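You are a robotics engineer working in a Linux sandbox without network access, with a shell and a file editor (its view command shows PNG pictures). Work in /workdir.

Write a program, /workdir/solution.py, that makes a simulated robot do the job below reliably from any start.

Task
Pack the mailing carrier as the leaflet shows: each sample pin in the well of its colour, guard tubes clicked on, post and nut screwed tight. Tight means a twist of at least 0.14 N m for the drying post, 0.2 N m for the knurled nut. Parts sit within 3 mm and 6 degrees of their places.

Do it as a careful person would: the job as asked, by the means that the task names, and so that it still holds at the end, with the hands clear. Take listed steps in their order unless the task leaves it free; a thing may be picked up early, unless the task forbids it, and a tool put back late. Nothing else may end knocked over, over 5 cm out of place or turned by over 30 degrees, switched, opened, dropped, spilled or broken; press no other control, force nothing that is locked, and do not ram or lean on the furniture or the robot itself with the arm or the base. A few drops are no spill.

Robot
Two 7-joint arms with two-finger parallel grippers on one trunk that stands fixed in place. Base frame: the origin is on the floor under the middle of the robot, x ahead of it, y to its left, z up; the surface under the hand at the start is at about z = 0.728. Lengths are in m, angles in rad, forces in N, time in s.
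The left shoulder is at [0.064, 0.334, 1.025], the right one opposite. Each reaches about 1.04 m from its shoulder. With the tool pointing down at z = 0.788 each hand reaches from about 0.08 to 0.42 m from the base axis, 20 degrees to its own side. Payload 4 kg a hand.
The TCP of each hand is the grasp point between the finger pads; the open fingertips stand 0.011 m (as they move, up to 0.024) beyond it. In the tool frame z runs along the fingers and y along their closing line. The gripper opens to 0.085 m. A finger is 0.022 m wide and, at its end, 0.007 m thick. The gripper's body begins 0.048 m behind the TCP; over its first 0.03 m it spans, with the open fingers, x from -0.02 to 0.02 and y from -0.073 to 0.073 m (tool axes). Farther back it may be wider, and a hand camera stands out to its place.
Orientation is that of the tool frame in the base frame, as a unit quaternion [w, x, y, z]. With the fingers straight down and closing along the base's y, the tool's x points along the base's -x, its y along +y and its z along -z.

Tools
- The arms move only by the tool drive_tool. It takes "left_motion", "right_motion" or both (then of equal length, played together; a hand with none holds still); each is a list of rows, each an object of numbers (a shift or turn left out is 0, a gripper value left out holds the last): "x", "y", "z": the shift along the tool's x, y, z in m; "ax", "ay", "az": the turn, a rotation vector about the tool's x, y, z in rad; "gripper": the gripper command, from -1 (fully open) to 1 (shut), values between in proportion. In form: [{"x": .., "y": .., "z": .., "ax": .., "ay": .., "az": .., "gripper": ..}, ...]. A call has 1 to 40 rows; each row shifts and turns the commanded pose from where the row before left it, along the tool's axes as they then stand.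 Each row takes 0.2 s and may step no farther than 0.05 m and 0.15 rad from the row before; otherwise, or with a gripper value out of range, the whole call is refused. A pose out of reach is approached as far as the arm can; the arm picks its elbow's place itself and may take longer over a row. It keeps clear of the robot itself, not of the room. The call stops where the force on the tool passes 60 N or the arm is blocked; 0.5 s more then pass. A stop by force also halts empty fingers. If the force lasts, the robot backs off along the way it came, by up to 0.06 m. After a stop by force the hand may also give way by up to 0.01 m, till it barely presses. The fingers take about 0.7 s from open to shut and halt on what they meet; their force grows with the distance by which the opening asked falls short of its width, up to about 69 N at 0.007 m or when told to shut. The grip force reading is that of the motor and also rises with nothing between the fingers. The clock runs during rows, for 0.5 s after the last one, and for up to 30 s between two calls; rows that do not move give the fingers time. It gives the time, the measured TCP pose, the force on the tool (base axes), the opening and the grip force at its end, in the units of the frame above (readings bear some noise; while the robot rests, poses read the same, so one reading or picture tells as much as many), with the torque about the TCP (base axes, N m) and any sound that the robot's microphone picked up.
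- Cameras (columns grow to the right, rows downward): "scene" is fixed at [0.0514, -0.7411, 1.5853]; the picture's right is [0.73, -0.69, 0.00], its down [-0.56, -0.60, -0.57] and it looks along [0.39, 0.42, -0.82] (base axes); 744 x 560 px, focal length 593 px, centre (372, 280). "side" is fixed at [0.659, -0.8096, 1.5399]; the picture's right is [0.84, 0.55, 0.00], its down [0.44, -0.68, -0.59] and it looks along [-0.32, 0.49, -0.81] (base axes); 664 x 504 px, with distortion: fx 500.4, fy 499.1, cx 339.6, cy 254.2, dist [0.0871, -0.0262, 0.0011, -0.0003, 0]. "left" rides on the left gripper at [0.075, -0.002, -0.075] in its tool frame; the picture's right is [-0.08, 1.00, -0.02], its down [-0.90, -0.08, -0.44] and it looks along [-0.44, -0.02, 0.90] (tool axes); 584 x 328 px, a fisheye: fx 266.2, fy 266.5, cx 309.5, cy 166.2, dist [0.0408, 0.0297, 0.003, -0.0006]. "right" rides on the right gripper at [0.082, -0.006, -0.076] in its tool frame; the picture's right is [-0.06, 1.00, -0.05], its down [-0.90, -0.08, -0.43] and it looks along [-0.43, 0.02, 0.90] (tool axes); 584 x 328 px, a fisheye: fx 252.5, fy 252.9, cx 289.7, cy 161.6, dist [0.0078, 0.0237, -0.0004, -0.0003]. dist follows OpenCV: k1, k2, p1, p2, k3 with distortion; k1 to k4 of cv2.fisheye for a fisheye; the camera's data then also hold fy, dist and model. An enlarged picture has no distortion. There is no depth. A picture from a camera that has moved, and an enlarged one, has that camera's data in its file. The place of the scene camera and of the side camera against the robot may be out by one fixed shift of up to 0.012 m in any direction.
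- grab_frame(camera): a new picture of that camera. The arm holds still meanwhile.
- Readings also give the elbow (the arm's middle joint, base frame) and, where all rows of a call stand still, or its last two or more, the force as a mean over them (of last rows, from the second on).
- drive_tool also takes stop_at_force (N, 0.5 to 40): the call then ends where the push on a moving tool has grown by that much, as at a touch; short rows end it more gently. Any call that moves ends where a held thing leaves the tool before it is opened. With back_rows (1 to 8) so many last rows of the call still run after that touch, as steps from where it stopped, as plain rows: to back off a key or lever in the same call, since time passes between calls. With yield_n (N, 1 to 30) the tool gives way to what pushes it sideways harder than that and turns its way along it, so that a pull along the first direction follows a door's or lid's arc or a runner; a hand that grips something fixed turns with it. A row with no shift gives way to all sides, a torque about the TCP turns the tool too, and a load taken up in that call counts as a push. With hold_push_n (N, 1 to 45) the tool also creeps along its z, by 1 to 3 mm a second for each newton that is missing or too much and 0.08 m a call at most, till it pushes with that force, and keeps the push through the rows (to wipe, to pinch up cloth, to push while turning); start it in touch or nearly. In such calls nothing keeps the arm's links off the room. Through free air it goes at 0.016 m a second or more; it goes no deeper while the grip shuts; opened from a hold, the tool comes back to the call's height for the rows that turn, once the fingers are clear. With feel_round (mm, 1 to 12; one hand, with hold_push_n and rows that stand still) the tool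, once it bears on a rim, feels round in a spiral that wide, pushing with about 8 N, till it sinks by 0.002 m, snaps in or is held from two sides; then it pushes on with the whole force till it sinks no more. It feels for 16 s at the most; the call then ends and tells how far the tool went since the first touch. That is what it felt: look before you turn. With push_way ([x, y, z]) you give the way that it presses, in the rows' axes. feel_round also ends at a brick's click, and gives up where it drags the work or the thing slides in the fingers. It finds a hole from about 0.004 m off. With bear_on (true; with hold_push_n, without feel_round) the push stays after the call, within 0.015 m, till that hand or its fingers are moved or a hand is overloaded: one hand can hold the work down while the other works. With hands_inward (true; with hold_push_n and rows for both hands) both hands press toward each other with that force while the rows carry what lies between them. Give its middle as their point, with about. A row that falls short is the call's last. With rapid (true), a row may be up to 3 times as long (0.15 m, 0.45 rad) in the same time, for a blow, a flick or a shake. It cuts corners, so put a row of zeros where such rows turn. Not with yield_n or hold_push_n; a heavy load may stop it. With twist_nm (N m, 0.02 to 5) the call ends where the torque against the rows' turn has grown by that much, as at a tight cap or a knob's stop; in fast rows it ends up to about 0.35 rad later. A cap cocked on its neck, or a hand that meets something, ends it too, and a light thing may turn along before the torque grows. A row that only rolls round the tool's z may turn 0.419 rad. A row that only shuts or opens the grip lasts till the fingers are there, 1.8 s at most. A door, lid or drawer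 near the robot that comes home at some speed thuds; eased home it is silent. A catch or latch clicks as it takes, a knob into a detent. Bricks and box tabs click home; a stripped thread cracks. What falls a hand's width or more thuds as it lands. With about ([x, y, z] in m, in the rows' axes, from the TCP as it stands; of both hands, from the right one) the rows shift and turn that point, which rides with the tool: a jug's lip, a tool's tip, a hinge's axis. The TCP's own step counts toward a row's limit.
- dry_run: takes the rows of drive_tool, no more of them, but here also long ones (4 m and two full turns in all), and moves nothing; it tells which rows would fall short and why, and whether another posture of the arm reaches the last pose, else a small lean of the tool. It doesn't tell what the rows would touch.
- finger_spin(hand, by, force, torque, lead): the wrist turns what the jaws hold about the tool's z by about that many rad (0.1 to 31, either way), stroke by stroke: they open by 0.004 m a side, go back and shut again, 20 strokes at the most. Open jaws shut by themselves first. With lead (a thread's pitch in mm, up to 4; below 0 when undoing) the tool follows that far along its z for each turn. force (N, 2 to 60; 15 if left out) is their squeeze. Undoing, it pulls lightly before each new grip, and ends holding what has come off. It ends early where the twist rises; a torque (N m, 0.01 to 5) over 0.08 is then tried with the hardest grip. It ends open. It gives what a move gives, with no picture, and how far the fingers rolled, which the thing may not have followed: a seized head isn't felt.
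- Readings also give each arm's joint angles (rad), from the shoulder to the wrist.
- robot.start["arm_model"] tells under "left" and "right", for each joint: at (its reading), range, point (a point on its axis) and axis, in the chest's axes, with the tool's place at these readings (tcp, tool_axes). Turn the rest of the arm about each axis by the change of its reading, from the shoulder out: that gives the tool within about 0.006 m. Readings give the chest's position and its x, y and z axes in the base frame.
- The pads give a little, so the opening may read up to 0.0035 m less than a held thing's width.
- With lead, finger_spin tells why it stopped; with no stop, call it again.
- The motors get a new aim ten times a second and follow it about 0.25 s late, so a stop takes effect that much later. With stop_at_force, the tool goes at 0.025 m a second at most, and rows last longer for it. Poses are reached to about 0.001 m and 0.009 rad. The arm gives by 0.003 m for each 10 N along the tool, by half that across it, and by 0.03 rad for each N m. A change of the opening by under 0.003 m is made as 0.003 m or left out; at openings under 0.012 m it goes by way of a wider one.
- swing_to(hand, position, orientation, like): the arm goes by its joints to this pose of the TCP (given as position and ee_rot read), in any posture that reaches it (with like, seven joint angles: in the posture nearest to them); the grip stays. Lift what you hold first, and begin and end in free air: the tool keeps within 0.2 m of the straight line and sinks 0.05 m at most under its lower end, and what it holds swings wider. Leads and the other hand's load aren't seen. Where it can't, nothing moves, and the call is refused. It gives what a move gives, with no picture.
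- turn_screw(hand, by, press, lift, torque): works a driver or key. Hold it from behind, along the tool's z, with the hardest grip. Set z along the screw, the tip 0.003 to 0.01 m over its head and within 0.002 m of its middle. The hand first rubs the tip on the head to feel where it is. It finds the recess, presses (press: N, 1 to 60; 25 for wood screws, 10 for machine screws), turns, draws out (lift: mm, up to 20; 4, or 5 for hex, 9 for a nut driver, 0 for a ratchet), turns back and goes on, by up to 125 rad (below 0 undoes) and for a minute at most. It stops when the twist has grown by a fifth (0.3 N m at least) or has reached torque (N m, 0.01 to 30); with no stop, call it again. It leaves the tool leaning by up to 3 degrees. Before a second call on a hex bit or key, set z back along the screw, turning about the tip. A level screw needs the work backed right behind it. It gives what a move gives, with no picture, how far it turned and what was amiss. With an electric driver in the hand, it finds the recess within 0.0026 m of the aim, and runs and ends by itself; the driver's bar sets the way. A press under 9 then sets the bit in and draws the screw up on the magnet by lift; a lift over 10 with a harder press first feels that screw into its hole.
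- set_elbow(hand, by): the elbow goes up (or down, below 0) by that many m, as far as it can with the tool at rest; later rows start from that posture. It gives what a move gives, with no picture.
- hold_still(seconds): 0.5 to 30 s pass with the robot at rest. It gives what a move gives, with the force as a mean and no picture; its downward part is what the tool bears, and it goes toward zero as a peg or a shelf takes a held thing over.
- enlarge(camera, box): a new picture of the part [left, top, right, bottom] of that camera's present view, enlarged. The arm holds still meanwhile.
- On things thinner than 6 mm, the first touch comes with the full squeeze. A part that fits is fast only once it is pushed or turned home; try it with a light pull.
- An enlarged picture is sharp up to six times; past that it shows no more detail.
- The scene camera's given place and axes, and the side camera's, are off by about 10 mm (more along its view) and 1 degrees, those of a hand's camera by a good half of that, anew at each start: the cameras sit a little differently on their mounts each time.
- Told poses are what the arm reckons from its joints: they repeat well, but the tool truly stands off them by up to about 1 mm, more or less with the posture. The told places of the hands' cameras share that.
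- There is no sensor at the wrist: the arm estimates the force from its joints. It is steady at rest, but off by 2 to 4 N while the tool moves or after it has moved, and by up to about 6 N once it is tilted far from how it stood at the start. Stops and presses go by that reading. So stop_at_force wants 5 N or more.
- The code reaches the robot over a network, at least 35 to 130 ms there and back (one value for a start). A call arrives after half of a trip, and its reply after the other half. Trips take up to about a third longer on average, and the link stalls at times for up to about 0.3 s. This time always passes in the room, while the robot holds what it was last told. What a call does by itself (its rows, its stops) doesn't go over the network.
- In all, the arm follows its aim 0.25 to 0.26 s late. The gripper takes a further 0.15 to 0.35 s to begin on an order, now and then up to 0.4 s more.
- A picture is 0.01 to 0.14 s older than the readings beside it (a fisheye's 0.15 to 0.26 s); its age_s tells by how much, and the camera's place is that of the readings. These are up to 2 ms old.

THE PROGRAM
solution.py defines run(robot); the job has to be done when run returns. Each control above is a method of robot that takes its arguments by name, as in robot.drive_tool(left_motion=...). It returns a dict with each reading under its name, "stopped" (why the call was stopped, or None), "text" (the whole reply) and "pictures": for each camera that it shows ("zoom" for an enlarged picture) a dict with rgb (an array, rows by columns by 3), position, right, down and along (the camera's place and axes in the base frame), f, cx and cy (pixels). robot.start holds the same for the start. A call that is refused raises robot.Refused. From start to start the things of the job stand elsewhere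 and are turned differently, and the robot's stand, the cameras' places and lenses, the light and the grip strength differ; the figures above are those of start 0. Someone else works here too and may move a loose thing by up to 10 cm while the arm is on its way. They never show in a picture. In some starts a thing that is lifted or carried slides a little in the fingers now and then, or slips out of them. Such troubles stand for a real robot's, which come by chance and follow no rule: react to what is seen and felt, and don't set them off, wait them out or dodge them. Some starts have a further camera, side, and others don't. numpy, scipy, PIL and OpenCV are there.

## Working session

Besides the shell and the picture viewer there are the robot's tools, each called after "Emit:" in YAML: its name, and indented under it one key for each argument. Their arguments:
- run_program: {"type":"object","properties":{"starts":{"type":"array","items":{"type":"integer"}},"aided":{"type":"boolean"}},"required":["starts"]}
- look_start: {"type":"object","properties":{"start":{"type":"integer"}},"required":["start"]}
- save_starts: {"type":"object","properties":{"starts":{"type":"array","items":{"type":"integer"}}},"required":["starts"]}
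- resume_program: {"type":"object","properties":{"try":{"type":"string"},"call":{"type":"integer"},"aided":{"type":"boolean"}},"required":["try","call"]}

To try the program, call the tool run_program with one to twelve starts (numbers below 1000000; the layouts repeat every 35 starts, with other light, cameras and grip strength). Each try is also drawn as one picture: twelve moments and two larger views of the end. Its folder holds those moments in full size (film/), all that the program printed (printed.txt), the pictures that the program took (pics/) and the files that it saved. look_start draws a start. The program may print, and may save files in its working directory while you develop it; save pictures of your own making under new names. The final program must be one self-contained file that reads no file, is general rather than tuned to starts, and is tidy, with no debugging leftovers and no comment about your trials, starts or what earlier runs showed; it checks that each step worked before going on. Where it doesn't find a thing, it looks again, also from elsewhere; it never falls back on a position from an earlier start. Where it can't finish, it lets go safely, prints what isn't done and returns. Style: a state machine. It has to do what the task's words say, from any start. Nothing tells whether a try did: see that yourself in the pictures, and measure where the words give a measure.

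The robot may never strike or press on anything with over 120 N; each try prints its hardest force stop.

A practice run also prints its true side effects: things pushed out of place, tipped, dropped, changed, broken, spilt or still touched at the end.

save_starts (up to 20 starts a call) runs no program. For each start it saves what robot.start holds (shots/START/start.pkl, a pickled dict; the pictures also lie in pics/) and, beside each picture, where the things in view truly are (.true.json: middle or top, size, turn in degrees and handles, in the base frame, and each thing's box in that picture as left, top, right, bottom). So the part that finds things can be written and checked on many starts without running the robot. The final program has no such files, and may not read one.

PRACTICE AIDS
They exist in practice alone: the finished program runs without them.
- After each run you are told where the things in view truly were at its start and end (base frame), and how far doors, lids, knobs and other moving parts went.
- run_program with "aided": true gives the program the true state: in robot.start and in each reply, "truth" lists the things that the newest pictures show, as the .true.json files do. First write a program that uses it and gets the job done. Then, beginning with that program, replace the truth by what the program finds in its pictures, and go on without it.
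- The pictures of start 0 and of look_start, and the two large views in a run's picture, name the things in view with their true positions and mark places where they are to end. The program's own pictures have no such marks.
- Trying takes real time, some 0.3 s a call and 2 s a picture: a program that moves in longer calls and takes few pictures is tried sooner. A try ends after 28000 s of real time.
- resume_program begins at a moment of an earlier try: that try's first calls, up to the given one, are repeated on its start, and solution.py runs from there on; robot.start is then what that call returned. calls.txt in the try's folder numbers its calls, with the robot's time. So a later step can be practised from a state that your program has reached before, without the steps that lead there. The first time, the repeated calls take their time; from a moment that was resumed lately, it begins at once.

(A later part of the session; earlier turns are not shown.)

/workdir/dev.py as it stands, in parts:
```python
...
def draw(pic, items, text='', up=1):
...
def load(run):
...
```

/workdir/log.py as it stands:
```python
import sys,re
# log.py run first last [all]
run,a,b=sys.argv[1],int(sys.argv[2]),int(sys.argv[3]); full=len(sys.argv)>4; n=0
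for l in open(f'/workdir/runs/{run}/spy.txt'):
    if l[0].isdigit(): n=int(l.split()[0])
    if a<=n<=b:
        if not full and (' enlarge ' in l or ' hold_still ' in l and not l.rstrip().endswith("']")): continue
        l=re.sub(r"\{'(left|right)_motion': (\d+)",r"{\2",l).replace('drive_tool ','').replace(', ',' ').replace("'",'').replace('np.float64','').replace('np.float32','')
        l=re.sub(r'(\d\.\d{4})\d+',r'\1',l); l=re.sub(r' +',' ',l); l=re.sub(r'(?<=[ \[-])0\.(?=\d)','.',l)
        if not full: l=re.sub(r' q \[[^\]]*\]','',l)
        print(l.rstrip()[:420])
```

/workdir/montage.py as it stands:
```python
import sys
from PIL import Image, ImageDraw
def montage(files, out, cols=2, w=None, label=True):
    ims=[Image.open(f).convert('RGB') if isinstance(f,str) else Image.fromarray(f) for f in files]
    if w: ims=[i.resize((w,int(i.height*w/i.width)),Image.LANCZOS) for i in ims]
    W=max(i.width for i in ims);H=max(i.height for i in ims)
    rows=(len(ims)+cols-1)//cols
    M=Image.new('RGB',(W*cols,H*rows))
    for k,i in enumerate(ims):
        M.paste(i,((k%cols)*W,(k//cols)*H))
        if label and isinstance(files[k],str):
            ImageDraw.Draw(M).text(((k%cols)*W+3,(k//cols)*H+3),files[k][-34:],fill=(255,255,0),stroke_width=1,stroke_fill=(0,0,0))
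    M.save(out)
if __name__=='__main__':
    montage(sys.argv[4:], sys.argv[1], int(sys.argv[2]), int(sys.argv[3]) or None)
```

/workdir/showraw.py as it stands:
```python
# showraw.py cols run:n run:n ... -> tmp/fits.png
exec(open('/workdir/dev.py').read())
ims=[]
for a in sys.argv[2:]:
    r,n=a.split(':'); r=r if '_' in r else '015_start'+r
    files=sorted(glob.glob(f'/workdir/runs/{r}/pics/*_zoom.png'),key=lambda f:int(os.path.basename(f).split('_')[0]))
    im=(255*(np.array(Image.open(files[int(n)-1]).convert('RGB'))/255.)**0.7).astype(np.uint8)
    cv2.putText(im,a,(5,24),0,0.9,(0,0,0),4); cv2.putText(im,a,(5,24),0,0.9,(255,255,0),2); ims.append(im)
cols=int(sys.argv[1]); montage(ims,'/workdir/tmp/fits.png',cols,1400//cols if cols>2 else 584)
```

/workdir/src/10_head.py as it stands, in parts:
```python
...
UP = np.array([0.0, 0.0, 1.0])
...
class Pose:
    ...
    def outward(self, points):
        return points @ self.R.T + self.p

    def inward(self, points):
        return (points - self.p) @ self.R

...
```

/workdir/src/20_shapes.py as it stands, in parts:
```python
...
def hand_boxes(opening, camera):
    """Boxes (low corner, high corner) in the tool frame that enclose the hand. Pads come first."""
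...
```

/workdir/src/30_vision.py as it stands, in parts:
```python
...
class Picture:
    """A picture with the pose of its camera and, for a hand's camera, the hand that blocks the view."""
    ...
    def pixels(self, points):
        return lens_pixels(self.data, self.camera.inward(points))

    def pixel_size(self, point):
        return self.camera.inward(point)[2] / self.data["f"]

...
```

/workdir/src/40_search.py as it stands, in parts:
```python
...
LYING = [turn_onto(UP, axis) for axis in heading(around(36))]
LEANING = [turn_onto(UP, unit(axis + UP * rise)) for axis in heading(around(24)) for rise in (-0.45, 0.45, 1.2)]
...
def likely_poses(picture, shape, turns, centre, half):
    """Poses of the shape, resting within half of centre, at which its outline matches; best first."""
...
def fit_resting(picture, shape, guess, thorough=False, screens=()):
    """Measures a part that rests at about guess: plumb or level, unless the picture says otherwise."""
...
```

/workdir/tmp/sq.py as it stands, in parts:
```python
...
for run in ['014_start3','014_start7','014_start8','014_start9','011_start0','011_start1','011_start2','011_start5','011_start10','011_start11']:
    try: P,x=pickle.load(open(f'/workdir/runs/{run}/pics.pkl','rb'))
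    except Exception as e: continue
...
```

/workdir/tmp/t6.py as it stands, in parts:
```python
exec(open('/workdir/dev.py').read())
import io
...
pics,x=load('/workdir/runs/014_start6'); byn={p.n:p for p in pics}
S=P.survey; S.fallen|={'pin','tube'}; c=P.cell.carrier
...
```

View /workdir/tmp/fits.png

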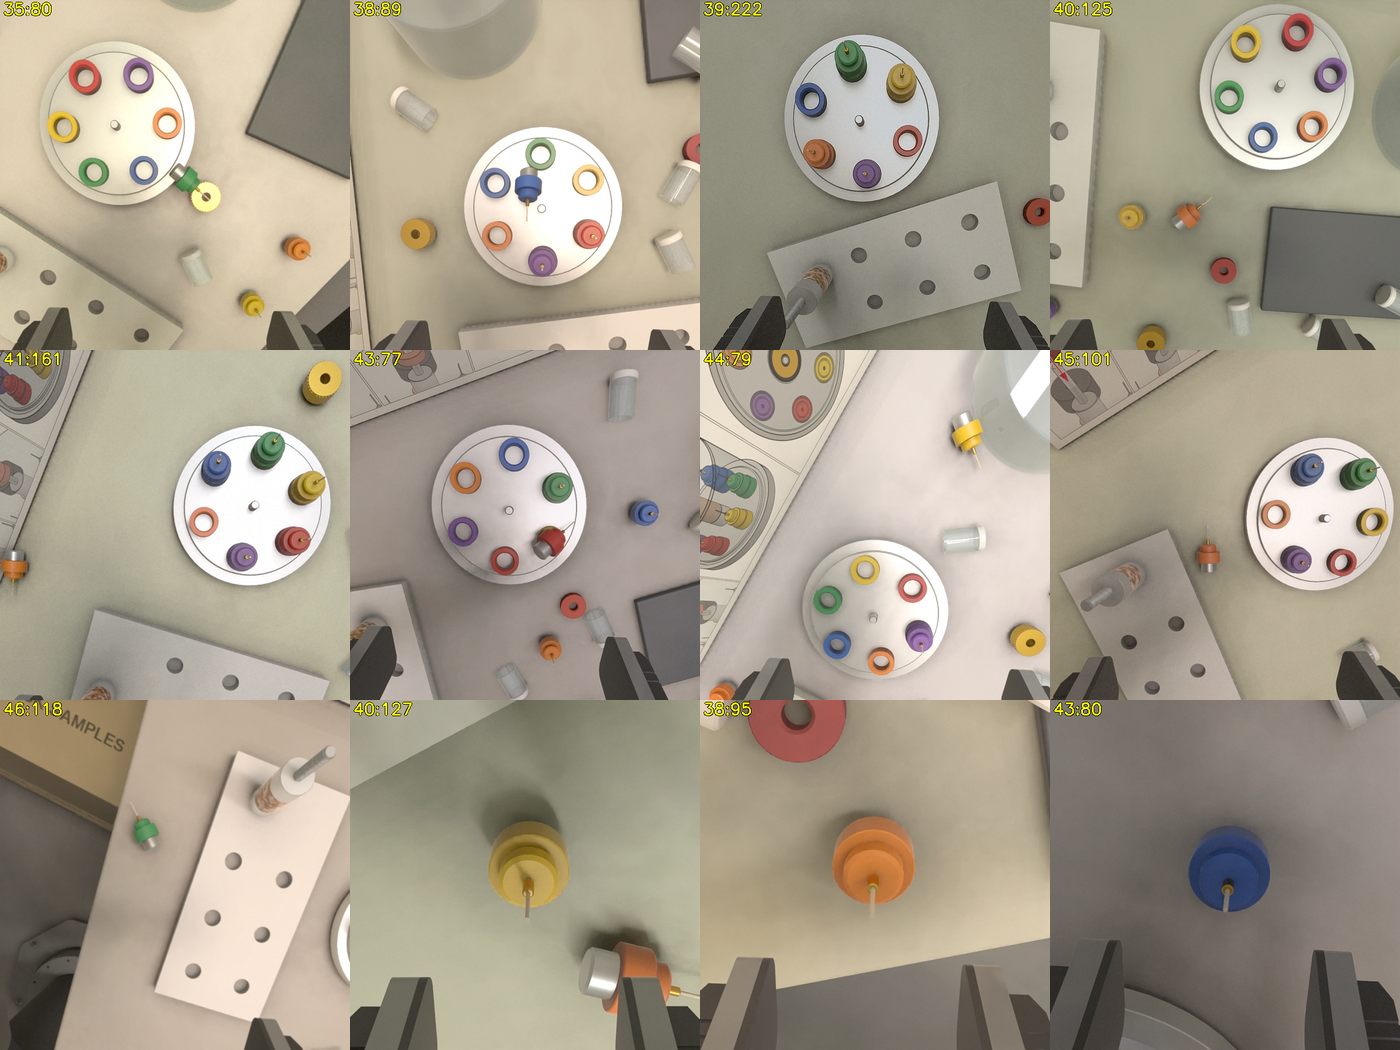

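```bash
cd /workdir && cat tmp/t6.py; cat > offline.py <<'E'
exec(open('/workdir/dev.py').read())
import io
def DEBUG(*a): pass
SPY=None
class _In(pickle.Unpickler):
    def persistent_load(s, k): return globals()[k]
def states(run): return sorted(int(f.split('_')[-1][:-4]) for f in glob.glob(f'/workdir/runs/{run}/state_*.pkl'))
def state(run,call): return _In(open(f'/workdir/runs/{run}/state_{call}.pkl','rb')).load()[0]
def call_of(run,n):
    for l in open(f'/workdir/runs/{run}/spy.txt'):
        if ' enlarge ' in l and l.rstrip().endswith(f'pic {n}'): return int(l.split()[0])
_meta={}
def pic_of(run,n):
    if run not in _meta: _meta[run]=pickle.load(open(f'/workdir/runs/{run}/pics.pkl','rb')), sorted(glob.glob(f'/workdir/runs/{run}/pics/*_zoom.png'),key=lambda f:int(os.path.basename(f).split('_')[0]))
    (P,x),files=_meta[run]; m=next(m for m in P if m['n']==n)
    d=dict(m['data']); d['rgb']=np.array(Image.open(files[n-1]).convert('RGB')); cam,tool=Pose(*m['cam']),Pose(*m['tool'])
    pic=Picture(d,cam,tool,hand_boxes(m['opening'],tool.inward(cam.p))[:9]); pic.meta=m; pic.n=n
    return pic
def scene(run,n):
    """picture n with the last saved state before it"""
    c=call_of(run,n); S=states(run); P=state(run,max([s for s in S if s<=c] or S[:1])); pic=pic_of(run,n)
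    return P,pic,next(a for a in P.cell.arms if a.side==pic.meta['side'])
def crop(pic,items,point,radius,text='',size=350):
    px=pic.pixel_size(point); up=size/(2*radius/px); im=draw(pic,items,'',up); u=np.round(pic.pixels(point)*up).astype(int)
    im=cv2.copyMakeBorder(im,size,size,size,size,0)[u[1]+size//2:u[1]+size//2+size,u[0]+size//2:u[0]+size//2+size].copy()
    cv2.putText(im,text,(5,20),0,0.6,(0,0,0),4); cv2.putText(im,text,(5,20),0,0.6,(255,255,0),1); return im
E
cat > tmp/t7.py <<'E'
exec(open('/workdir/offline.py').read())
ims=[]
for s,n,c in ((45,101,(.522,.077,.74)),(46,118,(.44,.211,.745)),(40,125,(.539,-.129,.732)),(35,80,(.424,-.251,.748)),(38,89,(.611,.073,.76)),(43,77,(.656,-.134,.773))):
    P,pic,arm=scene(f'015_start{s}',n); sh=P.survey.shapes['pin']; c=np.array(c); fits=[]
    for turns in (LYING,LEANING):
        for sc,g in likely_poses(pic,sh,turns,c-UP*0.011,0.02)[:2]:
            f=fit_resting(pic,sh,g,screens=[P.cell.carrier]); fits.append(f); print(s,round(sc,2),g.axis,'->',round(f.support,2),f.pose.axis,f.pose.outward(sh.middle))
    f=max(fits,key=lambda f:f.support)
    ims+=[crop(pic,[],c,0.03,str(s)),crop(pic,[(sh,f.pose)],c,0.03,f'{f.support:.2f}')]
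montage(ims,'/workdir/tmp/fits.png',4,350)
E
python3 tmp/t7.py
```

```text
exec(open('/workdir/dev.py').read())
import io
class _In(pickle.Unpickler):
    def persistent_load(s, k): return globals().get(k)
P,name=_In(open('runs/014_start6/state_157.pkl','rb')).load()
pics,x=load('/workdir/runs/014_start6'); byn={p.n:p for p in pics}
S=P.survey; S.fallen|={'pin','tube'}; c=P.cell.carrier
for n in range(66,72):
    p=byn[n]; arm=[a for a in P.cell.arms if a.side==p.meta['side']][0]
    if 'scan' not in p.meta['by']: continue
    for kind in ('pin','tube'):
        t=time.time(); F=[f for f in S.discover(arm,p,kind,p.meta['point'],0.095) if f]
        print(n,kind,round(time.time()-t,1),sorted({(f.well,*np.round((f.middle-c.pose.p)*1e3).astype(int).tolist(),round(f.support,2),round(float(f.pose.axis[2]),1)) for f in F},key=lambda r:-r[4])[:5])
45 0.39 [ 0.866 -0.5    0.   ] -> 0.59 [ 0.868 -0.496 -0.   ] [0.521 0.077 0.737]
45 0.37 [-0.618 -0.166  0.768] -> 0.21 [-0. -0.  1.] [0.517 0.076 0.748]
45 0.36 [-0.166  0.618  0.768] -> 0.2 [-0. -0.  1.] [0.519 0.083 0.749]
46 0.38 [ 0.174  0.985 -0.   ] -> 0.52 [0.104 0.995 0.   ] [0.441 0.211 0.74 ]
46 0.44 [-0.    -0.64   0.768] -> 0.28 [-0. -0.  1.] [0.437 0.206 0.753]
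46 0.42 [0.453 0.453 0.768] -> 0.34 [-0.  0.  1.] [0.442 0.199 0.759]
40 0.46 [1. 0. 0.] -> 0.61 [ 1.    -0.018 -0.   ] [ 0.538 -0.129  0.726]
40 0.38 [ 0.554 -0.32   0.768] -> 0.2 [-0. -0.  1.] [ 0.529 -0.132  0.744]
40 0.38 [-0.912  0.    -0.41 ] -> 0.39 [-0.916 -0.003 -0.4  ] [ 0.52  -0.129  0.729]
35 0.39 [-0.985  0.174  0.   ] -> 0.42 [-0.989  0.149  0.   ] [ 0.424 -0.242  0.756]
35 0.36 [ 0.453 -0.453  0.768] -> 0.29 [ 0.376 -0.444  0.813] [ 0.41  -0.256  0.769]
35 0.36 [-0.64   0.     0.768] -> 0.32 [-0.622 -0.034  0.783] [ 0.426 -0.25   0.752]
38 0.43 [-0.456  0.79   0.41 ] -> 0.75 [-0.531  0.767  0.361] [0.612 0.073 0.755]
38 0.37 [-0.32  -0.554  0.768] -> 0.25 [-0.325 -0.601  0.73 ] [0.612 0.066 0.777]
43 0.49 [ 0.79  -0.456 -0.41 ] -> 0.65 [ 0.828 -0.431 -0.359] [ 0.656 -0.135  0.772]
43 0.38 [0.64  0.    0.768] -> 0.31 [-0.  0.  1.] [ 0.642 -0.128  0.779]
```

View /workdir/tmp/fits.png

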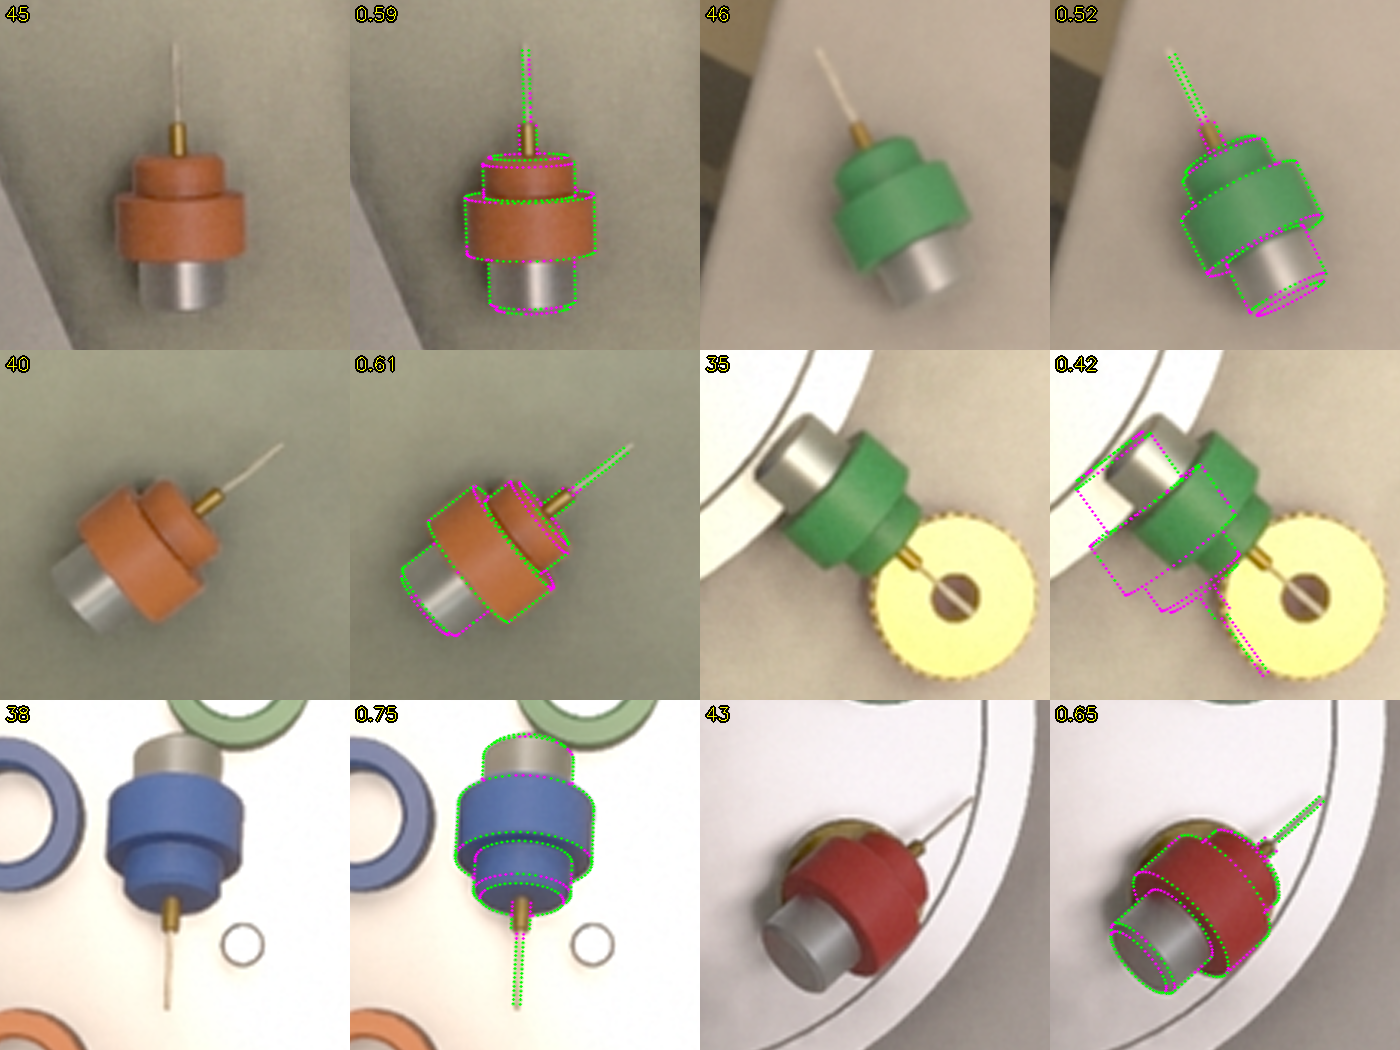

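```bash
cd /workdir && ls runs | sed 's/_start/ /' | awk '{a[$1]=a[$1]" "$2} END{for(k in a) print k":"a[k]}' | sort; grep -h -o "stopped in row [0-9]* ([a-z]* hand): [^;\"']*" runs/01*/spy.txt | sed 's/row [0-9]* ([a-z]* hand)//; s/[0-9.]* N/N/' | sort | uniq -c | sort -rn | head; grep -E "left the|leaves the|slipped" runs/01*/spy.txt | grep -v SETB | cut -c1-150
```

```text
002: 0
003: 0
004: 0
005: 4
006: 1
007: 0 10 11 2 3 4 5 6 7 8 9
008: 10 11
009: 10 11 4
010: 10
011: 0 1 10 11 2 5
012: 5
013: 5
014: 3 4 6 7 8 9
015: 35 36 37 38 39 40 41 42 43 44 45 46
    128 stopped in : the force on the tool changed by as much as was asked
     20 stopped in : the torque grew by the amount asked
     15 stopped in : the held thing left the tool
      2 stopped in : the force on the tool passed its limit at N (the readings are from after the stop)
runs/010_start10/spy.txt:478 695.0 screw drive_tool l {'left_motion': 18, 'hold_push_n': 10, 'twist_nm': 0.3} p [0.4958, -0.0336, 0.8604] F [1.2, -0.1
runs/011_start1/spy.txt:554 778.5 carry/travel drive_tool r {'right_motion': 27} p [0.482, -0.1592, 0.8289] F [1.3, -0.8, -1.1] M [0.05, 0.14, -0.06] 
runs/011_start10/spy.txt:685 941.8 travel/rise drive_tool r {'right_motion': 7} p [0.2951, 0.0549, 0.9884] F [4.8, 0.9, 4.1] M [0.17, 0.91, 0.1] w 0.0
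runs/011_start5/spy.txt:671 944.0 carry/travel drive_tool r {'right_motion': 15} p [0.5122, 0.0873, 0.8599] F [1.1, -0.8, 0.2] M [0.04, 0.36, 0.0] w 0
runs/014_start4/spy.txt:928 1363.4 carry/travel drive_tool r {'right_motion': 13} p [0.4812, -0.1098, 0.7988] F [-1.7, 0.3, 0.0] M [-0.01, -0.27, -0.1
runs/015_start37/spy.txt:1327 2138.4 close_fingers/grip/_dropping drive_tool l {'left_motion': 1} p [0.6883, 0.1303, 0.7626] F [0.0, -0.1, -1.1] M [-0
runs/015_start37/spy.txt:1474 2386.7 carry/travel/_dropping drive_tool r {'right_motion': 9} p [0.6148, -0.0418, 0.9074] F [-0.5, -1.6, -0.9] M [0.12,
runs/015_start37/spy.txt:1494 2430.4 carry/rise/_dropping drive_tool l {'left_motion': 4} p [0.5585, -0.0494, 0.8065] F [0.0, 0.6, -0.9] M [-0.52, -0.
runs/015_start40/spy.txt:303 538.1 look_down/travel/_dropping drive_tool r {'right_motion': 8} p [0.5624, -0.0725, 1.0227] F [-3.0, 0.2, -0.7] M [-0.0
```

```bash
cd /workdir && for d in runs/01[1-4]_*; do echo "$(basename $d): $(grep -v -E '^sim|Traceback|^ ' $d/printed.txt | cut -c1-60 | head -5 | tr '\n' '|')"; done
```

```text
011_start0: take: [375] the tube has shifted|carry: [804] swing_to was refused: it found no way there; no|carry: [810] swing_to was refused: it found no way there; no|carry: [816] swing_to was refused: it found no way there; no|carry: [822] swing_to was refused: it found no way there; no|
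011_start1: carry: [554] stopped in row 5 (right hand): the held thing l|approach: [820] the post is not where it was|approach: [827] the post is not where it was|screw: [891] the post does not run down its thread|screw: [941] the post does not run down its thread|
011_start10: insert: [266] the pin does not go onto its seat|approach: [583] the tube is not where it was|carry: [671] the arm did not get to its goal|carry: [679] the arm did not get to its goal|carry: [687] the arm did not get to its goal|
011_start11: take: [351] swing_to was refused: it found no way there; not|approach: [711] the post is not where it was|approach: [718] the post is not where it was|tighten: [987] the post does not get tight|approach: [997] the post is not where it was|
011_start2: approach: [746] the tube is not where it was|approach: [784] the tube is not where it was|approach: [800] the tube is not where it was|approach: [816] the tube is not where it was|approach: [832] the tube is not where it was|
011_start5: insert: [279] the pin does not go onto its seat|carry: [671] stopped in row 6 (right hand): the held thing l|take: [691] the tube has shifted|approach: [698] the tube is not where it was|approach: [705] the tube is not where it was|
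012_start5: free 0.05 0 0.3 asked 2.93 got 0.27 stopped in row 4 (right |free 0.1 0 0.3 asked 3.5 got -2.77 None 4.13|free 0.05 0 0.1 asked 2.63 got 2.01 stopped in row 23 (right|free 0.1 20 0.1 asked 3.43 got 0.2 stopped in row 3 (right h|free 0.05 20 0.1 asked 3.6 got 0.71 stopped in row 9 (right |
013_start5: free 95 3.87 [('carrie', [0.721, 0.753], 153.0), ('drying', |free 147 3.37 [('carrie', [0.721, 0.753], 153.0), ('drying',|free 161 2.95 [('carrie', [0.721, 0.753], 153.0), ('drying',|free 153 2.33 [('carrie', [0.721, 0.753], 153.0), ('drying',|free 151 1.97 [('carrie', [0.721, 0.753], 153.0), ('drying',|
014_start3: take: [432] the tube has shifted|approach: [872] stopped in row 35 (left hand): the force on |choose: [1042] there is no tube that can be taken|screw: [1154] the post does not run down its thread|screw: [1204] the post does not run down its thread|
014_start4: take: [448] the pin has shifted|choose: [615] there is no pin that can be taken|carry: [928] stopped in row 13 (right hand): the held thing |approach: [1107] the tube is not where it was|approach: [1119] the tube is not where it was|
014_start6: align: [157] the pin has left the fingers|choose: [591] there is no pin that can be taken|choose: [789] there is no pin that can be taken|choose: [986] there is no pin that can be taken|choose: [1186] there is no pin that can be taken|
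014_start7: approach: [552] the tube is not where it was|screw: [987] the post does not run down its thread|screw: [1030] the post does not run down its thread|screw: [1241] the post does not run down its thread|screw: [1480] the post does not run down its thread|
014_start8: approach: [716] the tube is not where it was|the carrier is packed|
014_start9: screw: [896] the post does not run down its thread|screw: [946] the post does not run down its thread|screw: [996] the post does not run down its thread|screw: [1046] the post does not run down its thread|screw: [1096] the post does not run down its thread|
```

```bash
cd /workdir; grep -E "the held thing left" runs/01*/spy.txt | grep -v SETB | sed -E 's/runs.//; s/.spy.txt//; s/F \[.*\] w/w/; s/q \[[^]]*\]//; s/drive_tool//; s/: the held thing left the tool//' | cut -c1-260; python3 log.py 014_start6 145 160 | cut -c1-170
```

```text
010_start10:478 695.0 screw  l {'left_motion': 18, 'hold_push_n': 10, 'twist_nm': 0.3} p [0.4958, -0.0336, 0.8604] w 0.0275 10.4  ['stopped in row 4 (left hand); the commanded pose is now the measured one']
011_start1:554 778.5 carry/travel  r {'right_motion': 27} p [0.482, -0.1592, 0.8289] w 0.0187 0.1  ['stopped in row 5 (right hand); the commanded pose is now the measured one']
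011_start10:685 941.8 travel/rise  r {'right_motion': 7} p [0.2951, 0.0549, 0.9884] w 0.0173 0.2  ['heard: thud, thud', 'stopped in row 7 (right hand); the commanded pose is now the measured one']
011_start5:671 944.0 carry/travel  r {'right_motion': 15} p [0.5122, 0.0873, 0.8599] w 0.0177 0.1  ['stopped in row 6 (right hand); the commanded pose is now the measured one']
014_start4:928 1363.4 carry/travel  r {'right_motion': 13} p [0.4812, -0.1098, 0.7988] w 0.0172 0.1  ['stopped in row 13 (right hand); the commanded pose is now the measured one']
015_start37:1327 2138.4 close_fingers/grip/_dropping  l {'left_motion': 1} p [0.6883, 0.1303, 0.7626] w 0.0269 0.0  ['stopped in row 1 (left hand); the commanded pose is now the measured one']
015_start37:1474 2386.7 carry/travel/_dropping  r {'right_motion': 9} p [0.6148, -0.0418, 0.9074] w 0.0224 0.1  ['heard: thud', 'stopped in row 6 (right hand); the commanded pose is now the measured one']
015_start37:1494 2430.4 carry/rise/_dropping  l {'left_motion': 4} p [0.5585, -0.0494, 0.8065] w 0.0224 0.1  ['stopped in row 4 (left hand); the commanded pose is now the measured one']
015_start40:303 538.1 look_down/travel/_dropping  r {'right_motion': 8} p [0.5624, -0.0725, 1.0227] w 0.0181 0.0  ['heard: thud', 'stopped in row 8 (right hand); the commanded pose is now the measured one']
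 # fit approach pic 62 sup .93 shown 1.0 moved [-.15 .13 .05] deg .0
 # plan pin 5 [538. 11. 760.] [-0. -0. 1.] right tilt 10 w 35 cost 1.0 1.8 to [.7 .024 .795] cpu .37
146 213.4 take/travel r {1} p [.5351 .0106 .8438] F [-1.1 -1.6 .3] M [.35 -.1 -.06] w .0353 .0
147 214.5 take r {3} p [.5351 .0115 .8046] F [-.7 -1.5 -.3] M [.18 -.08 .04] w .0353 .0
 # fit take pic 63 sup .93 shown 1.0 moved [.17 0. .64] deg .0
150 217.5 take r {6 stop_at_force: 7} p [.5343 .0108 .7752] F [-.3 -.6 .2] M [.07 .02 -.12] w .0353 .1
151 218.7 take/close_fingers/grip r {1} p [.5343 .011 .7753] F [-.5 -.9 -1.0] M [.07 -.04 -.11] w .0223 18.5
152 220.1 carry/rise r {4} p [.5342 .0103 .8156] F [-.5 -.5 -.8] M [.13 .01 -.13] w .0223 18.5
 # fit measure_load pic 64 sup .84 shown .92 moved [-.07 -.14 .48] deg .45
 # plan pin 5 [538. 10. 801.] [ 0. -.01 1. ] right tilt 10 w 35 cost 1.0 1.8 to [.7 .023 .795] cpu .02
155 223.5 carry/travel r {7} p [.7002 .0233 .8211] F [-.2 -1.3 -.4] M [.22 -.11 -.12] w .0201 1.4
 # STATE align
 # SETBACK the pin has left the fingers
 # STATE recover
158 225.8 state/recover/let_go r {1} p [.6999 .0234 .8207] F [-.2 -1.4 -.6] M [.24 -.14 -.12] w .0353 .0
159 227.2 state/recover/rise r {4} p [.6996 .0231 .8605] F [1.4 -1.0 -2.9] M [.12 .2 -.13] w .0357 .1
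160 229.1 visit/look_down/travel r {6} p [.6463 .0054 1.0796] F [-.6 -.5 -.7] M [.06 -.05 .08] w .0849 .1
```

```bash
cd /workdir && cat runs/015_start37/printed.txt | cut -c1-100; python3 log.py 015_start37 1215 1530 | grep -E "grip|SETB|rise|plan|fit measure_load|travel" | grep -v -E "look_down|park|approach/|take/trav|recover/rise" | sed -E 's/F \[.*\] w/w/; s/._dropping//' | cut -c1-150 | head -70
```

```text
carry: [365] dropped on purpose
carry: [568] dropped on purpose
approach: [769] the tube is not where it was
carry: [935] dropped on purpose
approach: [946] the tube is not where it was
take: [1225] the washer is not between the fingers
take: [1242] the washer is not between the fingers
take: [1259] the washer is not between the fingers
take: [1276] the washer is not between the fingers
take: [1293] the washer is not between the fingers
take: [1310] the washer is not between the fingers
carry: [1330] the washer has left the fingers
take: [1348] the washer is not between the fingers
take: [1365] the washer is not between the fingers
carry: [1422] dropped on purpose
carry: [1474] stopped in row 6 (right hand): the held thing left the tool; the commanded pose is now
carry: [1494] stopped in row 4 (left hand): the held thing left the tool; the commanded pose is now 
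the carrier is packed
sim 2789.9 calls 1673 real 4977 {'drive_tool': 2076, 'hold_still': 381, 'enlarge': 554, 'set_elbow':
 # plan washer None [691. 132. 741.] [-0. .08 1. ] left tilt -7 w 38 cost 2.0 3.6 to [.657 -.014 .869] cpu .21
 # plan washer None [691. 133. 741.] [-0. -0. 1.] left tilt 10 w 38 cost 1.8 2.9 to [.653 -.015 .869] cpu .24
1225 1970.1 close_fingers/grip l {1} p [.6896 .1306 .7633] w .0224 16.4
 # SETBACK the washer is not between the fingers
 # plan washer None [691. 132. 739.] [0. 0. 1.] left tilt 10 w 38 cost 2.0 3.1 to [.653 -.015 .869] cpu .23
 # plan washer None [691. 132. 738.] [0. 0. 1.] left tilt 10 w 38 cost 2.1 3.2 to [.653 -.015 .869] cpu .25
 # plan washer None [691. 133. 741.] [0. 0. 1.] left tilt 10 w 38 cost 1.8 2.9 to [.653 -.015 .869] cpu .24
1242 1997.8 close_fingers/grip l {1} p [.6892 .1302 .7633] w .0232 8.3
 # SETBACK the washer is not between the fingers
 # plan washer None [691. 133. 739.] [ 0. -0. 1.] left tilt 10 w 38 cost 2.0 3.1 to [.653 -.015 .869] cpu .23
 # plan washer None [691. 132. 740.] [0. 0. 1.] left tilt 10 w 38 cost 1.9 3.0 to [.653 -.015 .869] cpu .24
 # plan washer None [692. 133. 741.] [0. 0. 1.] left tilt 10 w 38 cost 1.9 3.0 to [.653 -.015 .869] cpu .22
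1259 2025.9 close_fingers/grip l {1} p [.6891 .1305 .7642] w .0232 7.2
 # SETBACK the washer is not between the fingers
 # plan washer None [691. 133. 739.] [0. 0. 1.] left tilt 10 w 38 cost 2.0 3.1 to [.653 -.015 .869] cpu .25
 # plan washer None [691. 133. 739.] [ 0. -0. 1.] left tilt 10 w 38 cost 2.0 3.1 to [.653 -.015 .869] cpu .25
 # plan washer None [691. 133. 741.] [0. 0. 1.] left tilt 10 w 38 cost 1.9 3.0 to [.653 -.015 .869] cpu .32
1276 2053.8 close_fingers/grip l {1} p [.6888 .1303 .7633] w .0232 7.9
 # SETBACK the washer is not between the fingers
 # plan washer None [691. 133. 739.] [0. 0. 1.] left tilt 10 w 38 cost 2.0 3.1 to [.653 -.015 .869] cpu .26
 # plan washer None [691. 133. 739.] [0. 0. 1.] left tilt 10 w 38 cost 2.1 3.1 to [.653 -.015 .869] cpu .27
 # plan washer None [692. 133. 741.] [0. 0. 1.] left tilt 10 w 38 cost 1.9 3.0 to [.653 -.015 .869] cpu .24
1293 2081.2 close_fingers/grip l {1} p [.6894 .1305 .7642] w .0232 6.8
 # SETBACK the washer is not between the fingers
 # plan washer None [691. 132. 739.] [0. 0. 1.] left tilt 10 w 38 cost 2.0 3.1 to [.653 -.015 .869] cpu .25
 # plan washer None [691. 132. 740.] [0. 0. 1.] left tilt 10 w 38 cost 1.9 3.0 to [.653 -.015 .869] cpu .26
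 # plan washer None [692. 133. 741.] [0. 0. 1.] left tilt 10 w 38 cost 1.9 3.0 to [.653 -.015 .869] cpu .26
1310 2109.2 close_fingers/grip l {1} p [.6889 .1302 .7643] w .0232 7.1
 # SETBACK the washer is not between the fingers
 # plan washer None [691. 132. 740.] [.01 .04 1. ] left tilt -8 w 38 cost 2.1 3.7 to [.656 -.014 .869] cpu .3
 # plan washer None [691. 133. 740.] [0. 0. 1.] left tilt 10 w 38 cost 1.9 3.0 to [.653 -.015 .869] cpu .26
 # plan washer None [692. 133. 742.] [0. 0. 1.] left tilt 10 w 38 cost 1.9 3.0 to [.653 -.015 .869] cpu .26
1327 2138.4 close_fingers/grip l {1} p [.6883 .1303 .7626] w .0269 .0 [stopped in row 1 (left hand): the held thing left the tool; the commanded pose 
1328 2139.9 carry/rise l {4} p [.689 .1305 .8023] w .0232 7.4
 # SETBACK the washer has left the fingers
 # plan washer None [689. 140. 741.] [-.04 .04 1. ] left tilt -10 w 38 cost 1.7 3.2 to [.657 -.014 .869] cpu .2
 # plan washer None [689. 140. 739.] [0. 0. 1.] left tilt -10 w 38 cost 1.9 3.4 to [.657 -.014 .869] cpu .21
 # plan washer None [689. 140. 741.] [-0. -0. 1.] left tilt -10 w 38 cost 1.8 3.4 to [.657 -.014 .869] cpu .23
1348 2171.3 close_fingers/grip l {1} p [.6868 .1376 .7639] w .0199 37.6
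 # SETBACK the washer is not between the fingers
 # plan washer None [689. 140. 740.] [.02 .07 1. ] left tilt -6 w 38 cost 2.0 3.5 to [.657 -.014 .869] cpu .24
 # plan washer None [689. 140. 739.] [0. 0. 1.] left tilt -10 w 38 cost 1.9 3.5 to [.657 -.014 .869] cpu .24
 # plan washer None [689. 140. 741.] [-0. -0. 1.] left tilt -10 w 38 cost 1.9 3.4 to [.657 -.014 .869] cpu .22
1365 2202.4 close_fingers/grip l {1} p [.687 .1371 .7636] w .0232 6.8
 # SETBACK the washer is not between the fingers
 # plan washer None [689. 140. 739.] [0. 0. 1.] left tilt -10 w 38 cost 2.0 3.5 to [.657 -.014 .869] cpu .21
 # plan washer None [689. 140. 739.] [0. 0. 1.] left tilt -10 w 38 cost 2.0 3.5 to [.657 -.014 .869] cpu .2
 # plan washer None [689. 140. 741.] [-0. -0. 1.] left tilt -10 w 38 cost 1.9 3.4 to [.657 -.014 .869] cpu .2
1382 2231.5 close_fingers/grip l {1} p [.6871 .1371 .7635] w .0235 4.9
1383 2232.9 carry/rise l {4} p [.6873 .1375 .804] w .0235 5.1
 # fit measure_load pic 453 sup .68 shown .79 moved [-1.92 -.05 2.5 ] deg .41
 # fit measure_load pic 453 sup .87 shown 1.0 moved [ .5 .11 -.47] deg 1.77
 # plan washer None [689. 139. 781.] [.02 .02 1. ] left tilt -10 w 38 cost 1.9 3.5 to [.657 -.014 .868] cpu .01
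1386 2241.2 carry/travel l {28} p [.6576 -.0136 .9003] w .0235 5.1
 # fit measure_load pic 454 sup .67 shown .8 moved [-3.13 -.19 3.87] deg 2.0
 # fit measure_load pic 454 sup .85 shown 1.0 moved [-.14 -.01 .17] deg .08
 # fit measure_load pic 456 sup .68 shown .8 moved [-3.05 -.18 3.78] deg 1.9
 # fit measure_load pic 456 sup .89 shown 1.0 moved [-.07 -.02 .1 ] deg .1
 # fit measure_load pic 458 sup .78 shown .89 moved [-.92 -.11 1.17] deg .07
1400 2264.1 check/rise l {5} p [.657 -.014 .9188] w .0375 .1
 # plan nut None [ 672. -338. 750.] [ 0. -0. 1.] right tilt 0 w 40 cost 1.1 2.0 to [.656 -.017 .881] cpu .09
 # plan nut None [ 672. -336. 750.] [-0. 0. 1.] right tilt 0 w 40 cost .8 1.8 to [.656 -.017 .881] cpu .08
 # plan nut None [ 672. -336. 755.] [ 0. -0. 1.] right tilt 0 w 40 cost .8 1.7 to [.656 -.017 .881] cpu .08
1416 2286.0 close_fingers/grip r {1} p [.6722 -.3354 .7754] w .0277 39.3
1417 2288.1 carry/rise r {4} p [.6731 -.3354 .8152] w .0277 38.3
 # fit measure_load pic 465 sup .91 shown 1.0 moved [-.51 -.42 .51] deg .81
 # plan nut None [ 673. -335. 794.] [ .01 -.01 1. ] right tilt 0 w 40 cost .8 1.7 to [.656 -.017 .881] cpu .01
1420 2292.9 carry/travel r {10} p [.6904 -.2017 .8567] w .0196 .0 [heard: thud]
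1421 2292.9 carry/travel grab_frame s {} pic 465
1422 2292.9 carry/travel grab_frame r {} pic 465
```

```bash
cd /workdir && python3 log.py 015_start37 1455 1530 | grep -E "grip|SETB|carry/rise|plan|fit |carry/travel" | sed -E 's/F \[.*\] w/w/; s/._dropping//' | cut -c1-140 | head -40; echo; cut -c1-90 runs/015_start42/printed.txt | head -12;  python3 log.py 015_start42 1340 1366 | sed -E 's/M \[.*\] w/w/; s/._dropping//' | cut -c1-140
```

```text
 # plan nut None [538. -64. 744.] [-0. 0. 1.] right tilt 0 w 40 cost 1.3 2.3 to [.656 -.017 .881] cpu .24
 # plan nut None [535. -67. 736.] [-0. -0. 1.] right tilt 0 w 40 cost 1.6 2.6 to [.656 -.017 .881] cpu .2
 # fit approach pic 478 sup .74 shown 1.0 moved [.17 .35 5.67] deg .0
 # fit approach pic 478 sup .78 shown 1.0 moved [ .02 -.11 4.95] deg 1.42
 # plan nut None [535. -66. 742.] [-0. -0. 1.] right tilt 0 w 40 cost 1.4 2.3 to [.656 -.017 .881] cpu .12
 # fit take pic 479 sup .85 shown 1.0 moved [ .08 -.04 -.76] deg .0
1470 2382.1 close_fingers/grip r {1} p [.5356 -.0661 .7624] w .0277 33.8
1471 2383.6 carry/rise r {4} p [.5352 -.0661 .8026] w .0277 33.7
 # fit measure_load pic 480 sup .74 shown 1.0 moved [-.91 .17 1.01] deg .79
 # plan nut None [535. -67. 781.] [-0. -.02 1. ] right tilt 0 w 40 cost 1.4 2.4 to [.656 -.016 .882] cpu .01
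1474 2386.7 carry/travel r {9} p [.6148 -.0418 .9074] w .0224 .1 [heard: thud stopped in row 6 (right hand): the held thing left the tool; t
 # SETBACK stopped in row 6 (right hand): the held thing left the tool; the commanded pose is now the measured one
 # plan nut None [557. -48. 741.] [ .16 -.03 .99] left tilt 7 w 40 cost 3.0 4.4 to [.656 -.017 .881] cpu .23
 # plan nut None [559. -48. 742.] [-0. 0. 1.] left tilt 0 w 40 cost 1.3 2.7 to [.656 -.017 .881] cpu .22
 # fit approach pic 483 sup .78 shown 1.0 moved [ .3 -.02 2.63] deg .0
 # fit approach pic 483 sup .84 shown 1.0 moved [.61 .14 1.87] deg 1.92
 # plan nut None [559. -48. 745.] [-0. -0. 1.] left tilt 0 w 40 cost 1.2 2.6 to [.656 -.017 .881] cpu .11
 # fit take pic 484 sup .84 shown 1.0 moved [-.37 -.37 .97] deg .0
1493 2429.2 close_fingers/grip l {1} p [.559 -.0488 .7663] w .0277 38.5
1494 2430.4 carry/rise l {4} p [.5585 -.0494 .8065] w .0224 .1 [stopped in row 4 (left hand): the held thing left the tool; the commanded po
 # SETBACK stopped in row 4 (left hand): the held thing left the tool; the commanded pose is now the measured one
 # plan nut None [559. -47. 742.] [-0. 0. 1.] left tilt 0 w 40 cost 1.2 2.6 to [.656 -.017 .881] cpu .27
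 # plan nut None [559. -47. 742.] [-0. 0. 1.] left tilt 0 w 40 cost 1.2 2.6 to [.656 -.017 .881] cpu .21
 # fit approach pic 492 sup .76 shown 1.0 moved [1.18 .61 3.69] deg .0
 # fit approach pic 492 sup .81 shown 1.0 moved [-.65 .63 3.45] deg .0
 # plan nut None [560. -47. 746.] [-0. -0. 1.] left tilt 0 w 40 cost 1.2 2.6 to [.656 -.017 .881] cpu .12
 # fit take pic 493 sup .85 shown 1.0 moved [-.45 .02 .62] deg .0
1526 2542.6 close_fingers/grip l {1} p [.5597 -.0464 .7667] w .0272 38.4
1527 2544.1 carry/rise l {4} p [.5596 -.0473 .8074] w .0272 38.2
 # fit measure_load pic 494 sup .88 shown .98 moved [-1.57 .08 1.85] deg 1.1
 # plan nut None [561. -47. 785.] [-.01 -.01 1. ] left tilt 0 w 40 cost 1.2 2.4 to [.657 -.018 .882] cpu .01
1530 2549.6 carry/travel l {17} p [.6574 -.0174 .9057] w .0272 37.8

carry: [372] dropped on purpose
insert: [493] the pin does not go onto its seat
insert: [589] the pin does not go onto its seat
choose: [611] there is no pin that can be taken
carry: [751] dropped on purpose
approach: [904] the tube is not where it was
carry: [1008] dropped on purpose
align: [1361] the carrier is not where it was
find_carrier: [1366] the carrier was not found again
find_carrier: [1369] the carrier was not found again
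find_carrier: [1372] the carrier was not found again
find_carrier: [1375] the carrier was not found again
 # fit measure_carrier pic 489 sup .66 shown .97 moved [.23 .08 .16] deg .0
 # fit measure_fitted pic 490 sup .78 shown 1.0 moved [-.08 -.12 .17] deg .21
 # fitted post [-.06 .08 .17] .21 .78 carrier [617.26 14.86 724.41] 29.91 .66
 # plan cover None [ 788. -102. 771.] [-0. -0. 1.] left tilt 30 w 47 cost 1.6 2.2 to [.609 .02 .843] cpu .07
1342 2459.6 look_down/travel l {6} p [.7344 .0091 .9047] F [1.3 1.5 -.7] w .0851 .0
 # plan cover None [ 787. -101. 770.] [-0. 0. 1.] left tilt 30 w 47 cost 1.7 2.2 to [.609 .02 .843] cpu .07
 # STATE approach
1345 2462.5 approach/travel l {5} p [.7792 -.0957 .8975] F [-1.4 1.1 -.6] w .0471 .0
1346 2464.3 approach/travel/lift_elbow set_elbow l {by: .3} p [.7794 -.0958 .8982] F [-1.5 .5 .0] w .0471 .1 [left hand out of reach approac
 # fit approach pic 492 sup .93 shown .9 moved [ .43 -.3 .16] deg .0
 # plan cover None [ 788. -101. 771.] [ 0. -0. 1.] left tilt 30 w 47 cost 1.8 2.3 to [.609 .02 .843] cpu .04
1349 2466.2 take/travel l {1} p [.7794 -.0965 .8979] F [-1.5 .6 -.1] w .0471 .0
1350 2467.3 take l {3} p [.7796 -.0967 .8583] F [-.3 .5 .5] w .0471 .1
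 # fit take pic 493 sup .95 shown .91 moved [-.14 -.3 -.07] deg .0
1353 2470.4 take l {7 stop_at_force: 7} p [.7786 -.0973 .8281] F [-1.0 1.7 .8] w .0471 .0
1354 2472.1 close_fingers/grip l {1} p [.7788 -.0974 .8283] F [-1.0 1.4 .0] w .0353 73.3
1355 2473.4 carry/rise l {4} p [.7788 -.0974 .8679] F [-2.1 .7 -2.2] w .0353 72.6
 # fit measure_load pic 494 sup .9 shown .87 moved [.08 .49 .22] deg .43
 # plan cover None [ 787. -102. 811.] [ 0. -0. 1.] left tilt 30 w 47 cost 1.8 2.3 to [.608 .02 .843] cpu .02
1358 2477.6 carry/travel l {12} p [.6087 .0199 .968] F [-.1 1.3 -1.4] w .0353 72.3
 # STATE align
 # fit measure_load pic 495 sup .83 shown .88 moved [-0. -.02 -.02] deg .01
 # fit measure_carrier pic 496 sup .28 shown .91 moved [ .9 -1.39 .72] deg .0
 # SETBACK the carrier is not where it was
 # STATE recover
1362 2490.6 travel/park l {20} p [.3124 .4477 1.059] F [.1 2.0 -2.0] w .0353 73.1
1363 2491.4 travel/park/lift_elbow set_elbow l {by: .3} p [.3123 .4479 1.0595] F [-.1 2.1 -2.1] w .0353 73.3 [left hand out of reach approac
1364 2495.5 look_down/travel r {14} p [.5749 -.0067 1.0153] F [1.3 -.3 .2] w .0851 .0
 # SETBACK the carrier was not found again
 # STATE recover
```

```bash
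cd /workdir && python3 log.py 015_start42 1364 1370 all | grep enlarge | cut -c1-100; python3 showraw.py 4 42:496 42:497 37:478 37:479 37:480 37:484 37:493 37:494
```

```text
1366 2496.6 find_carrier/look enlarge r {box: [125 0 439 276]} pic 497
1369 2502.8 find_carrier/look enlarge r {box: [136 0 432 266]} pic 498
```

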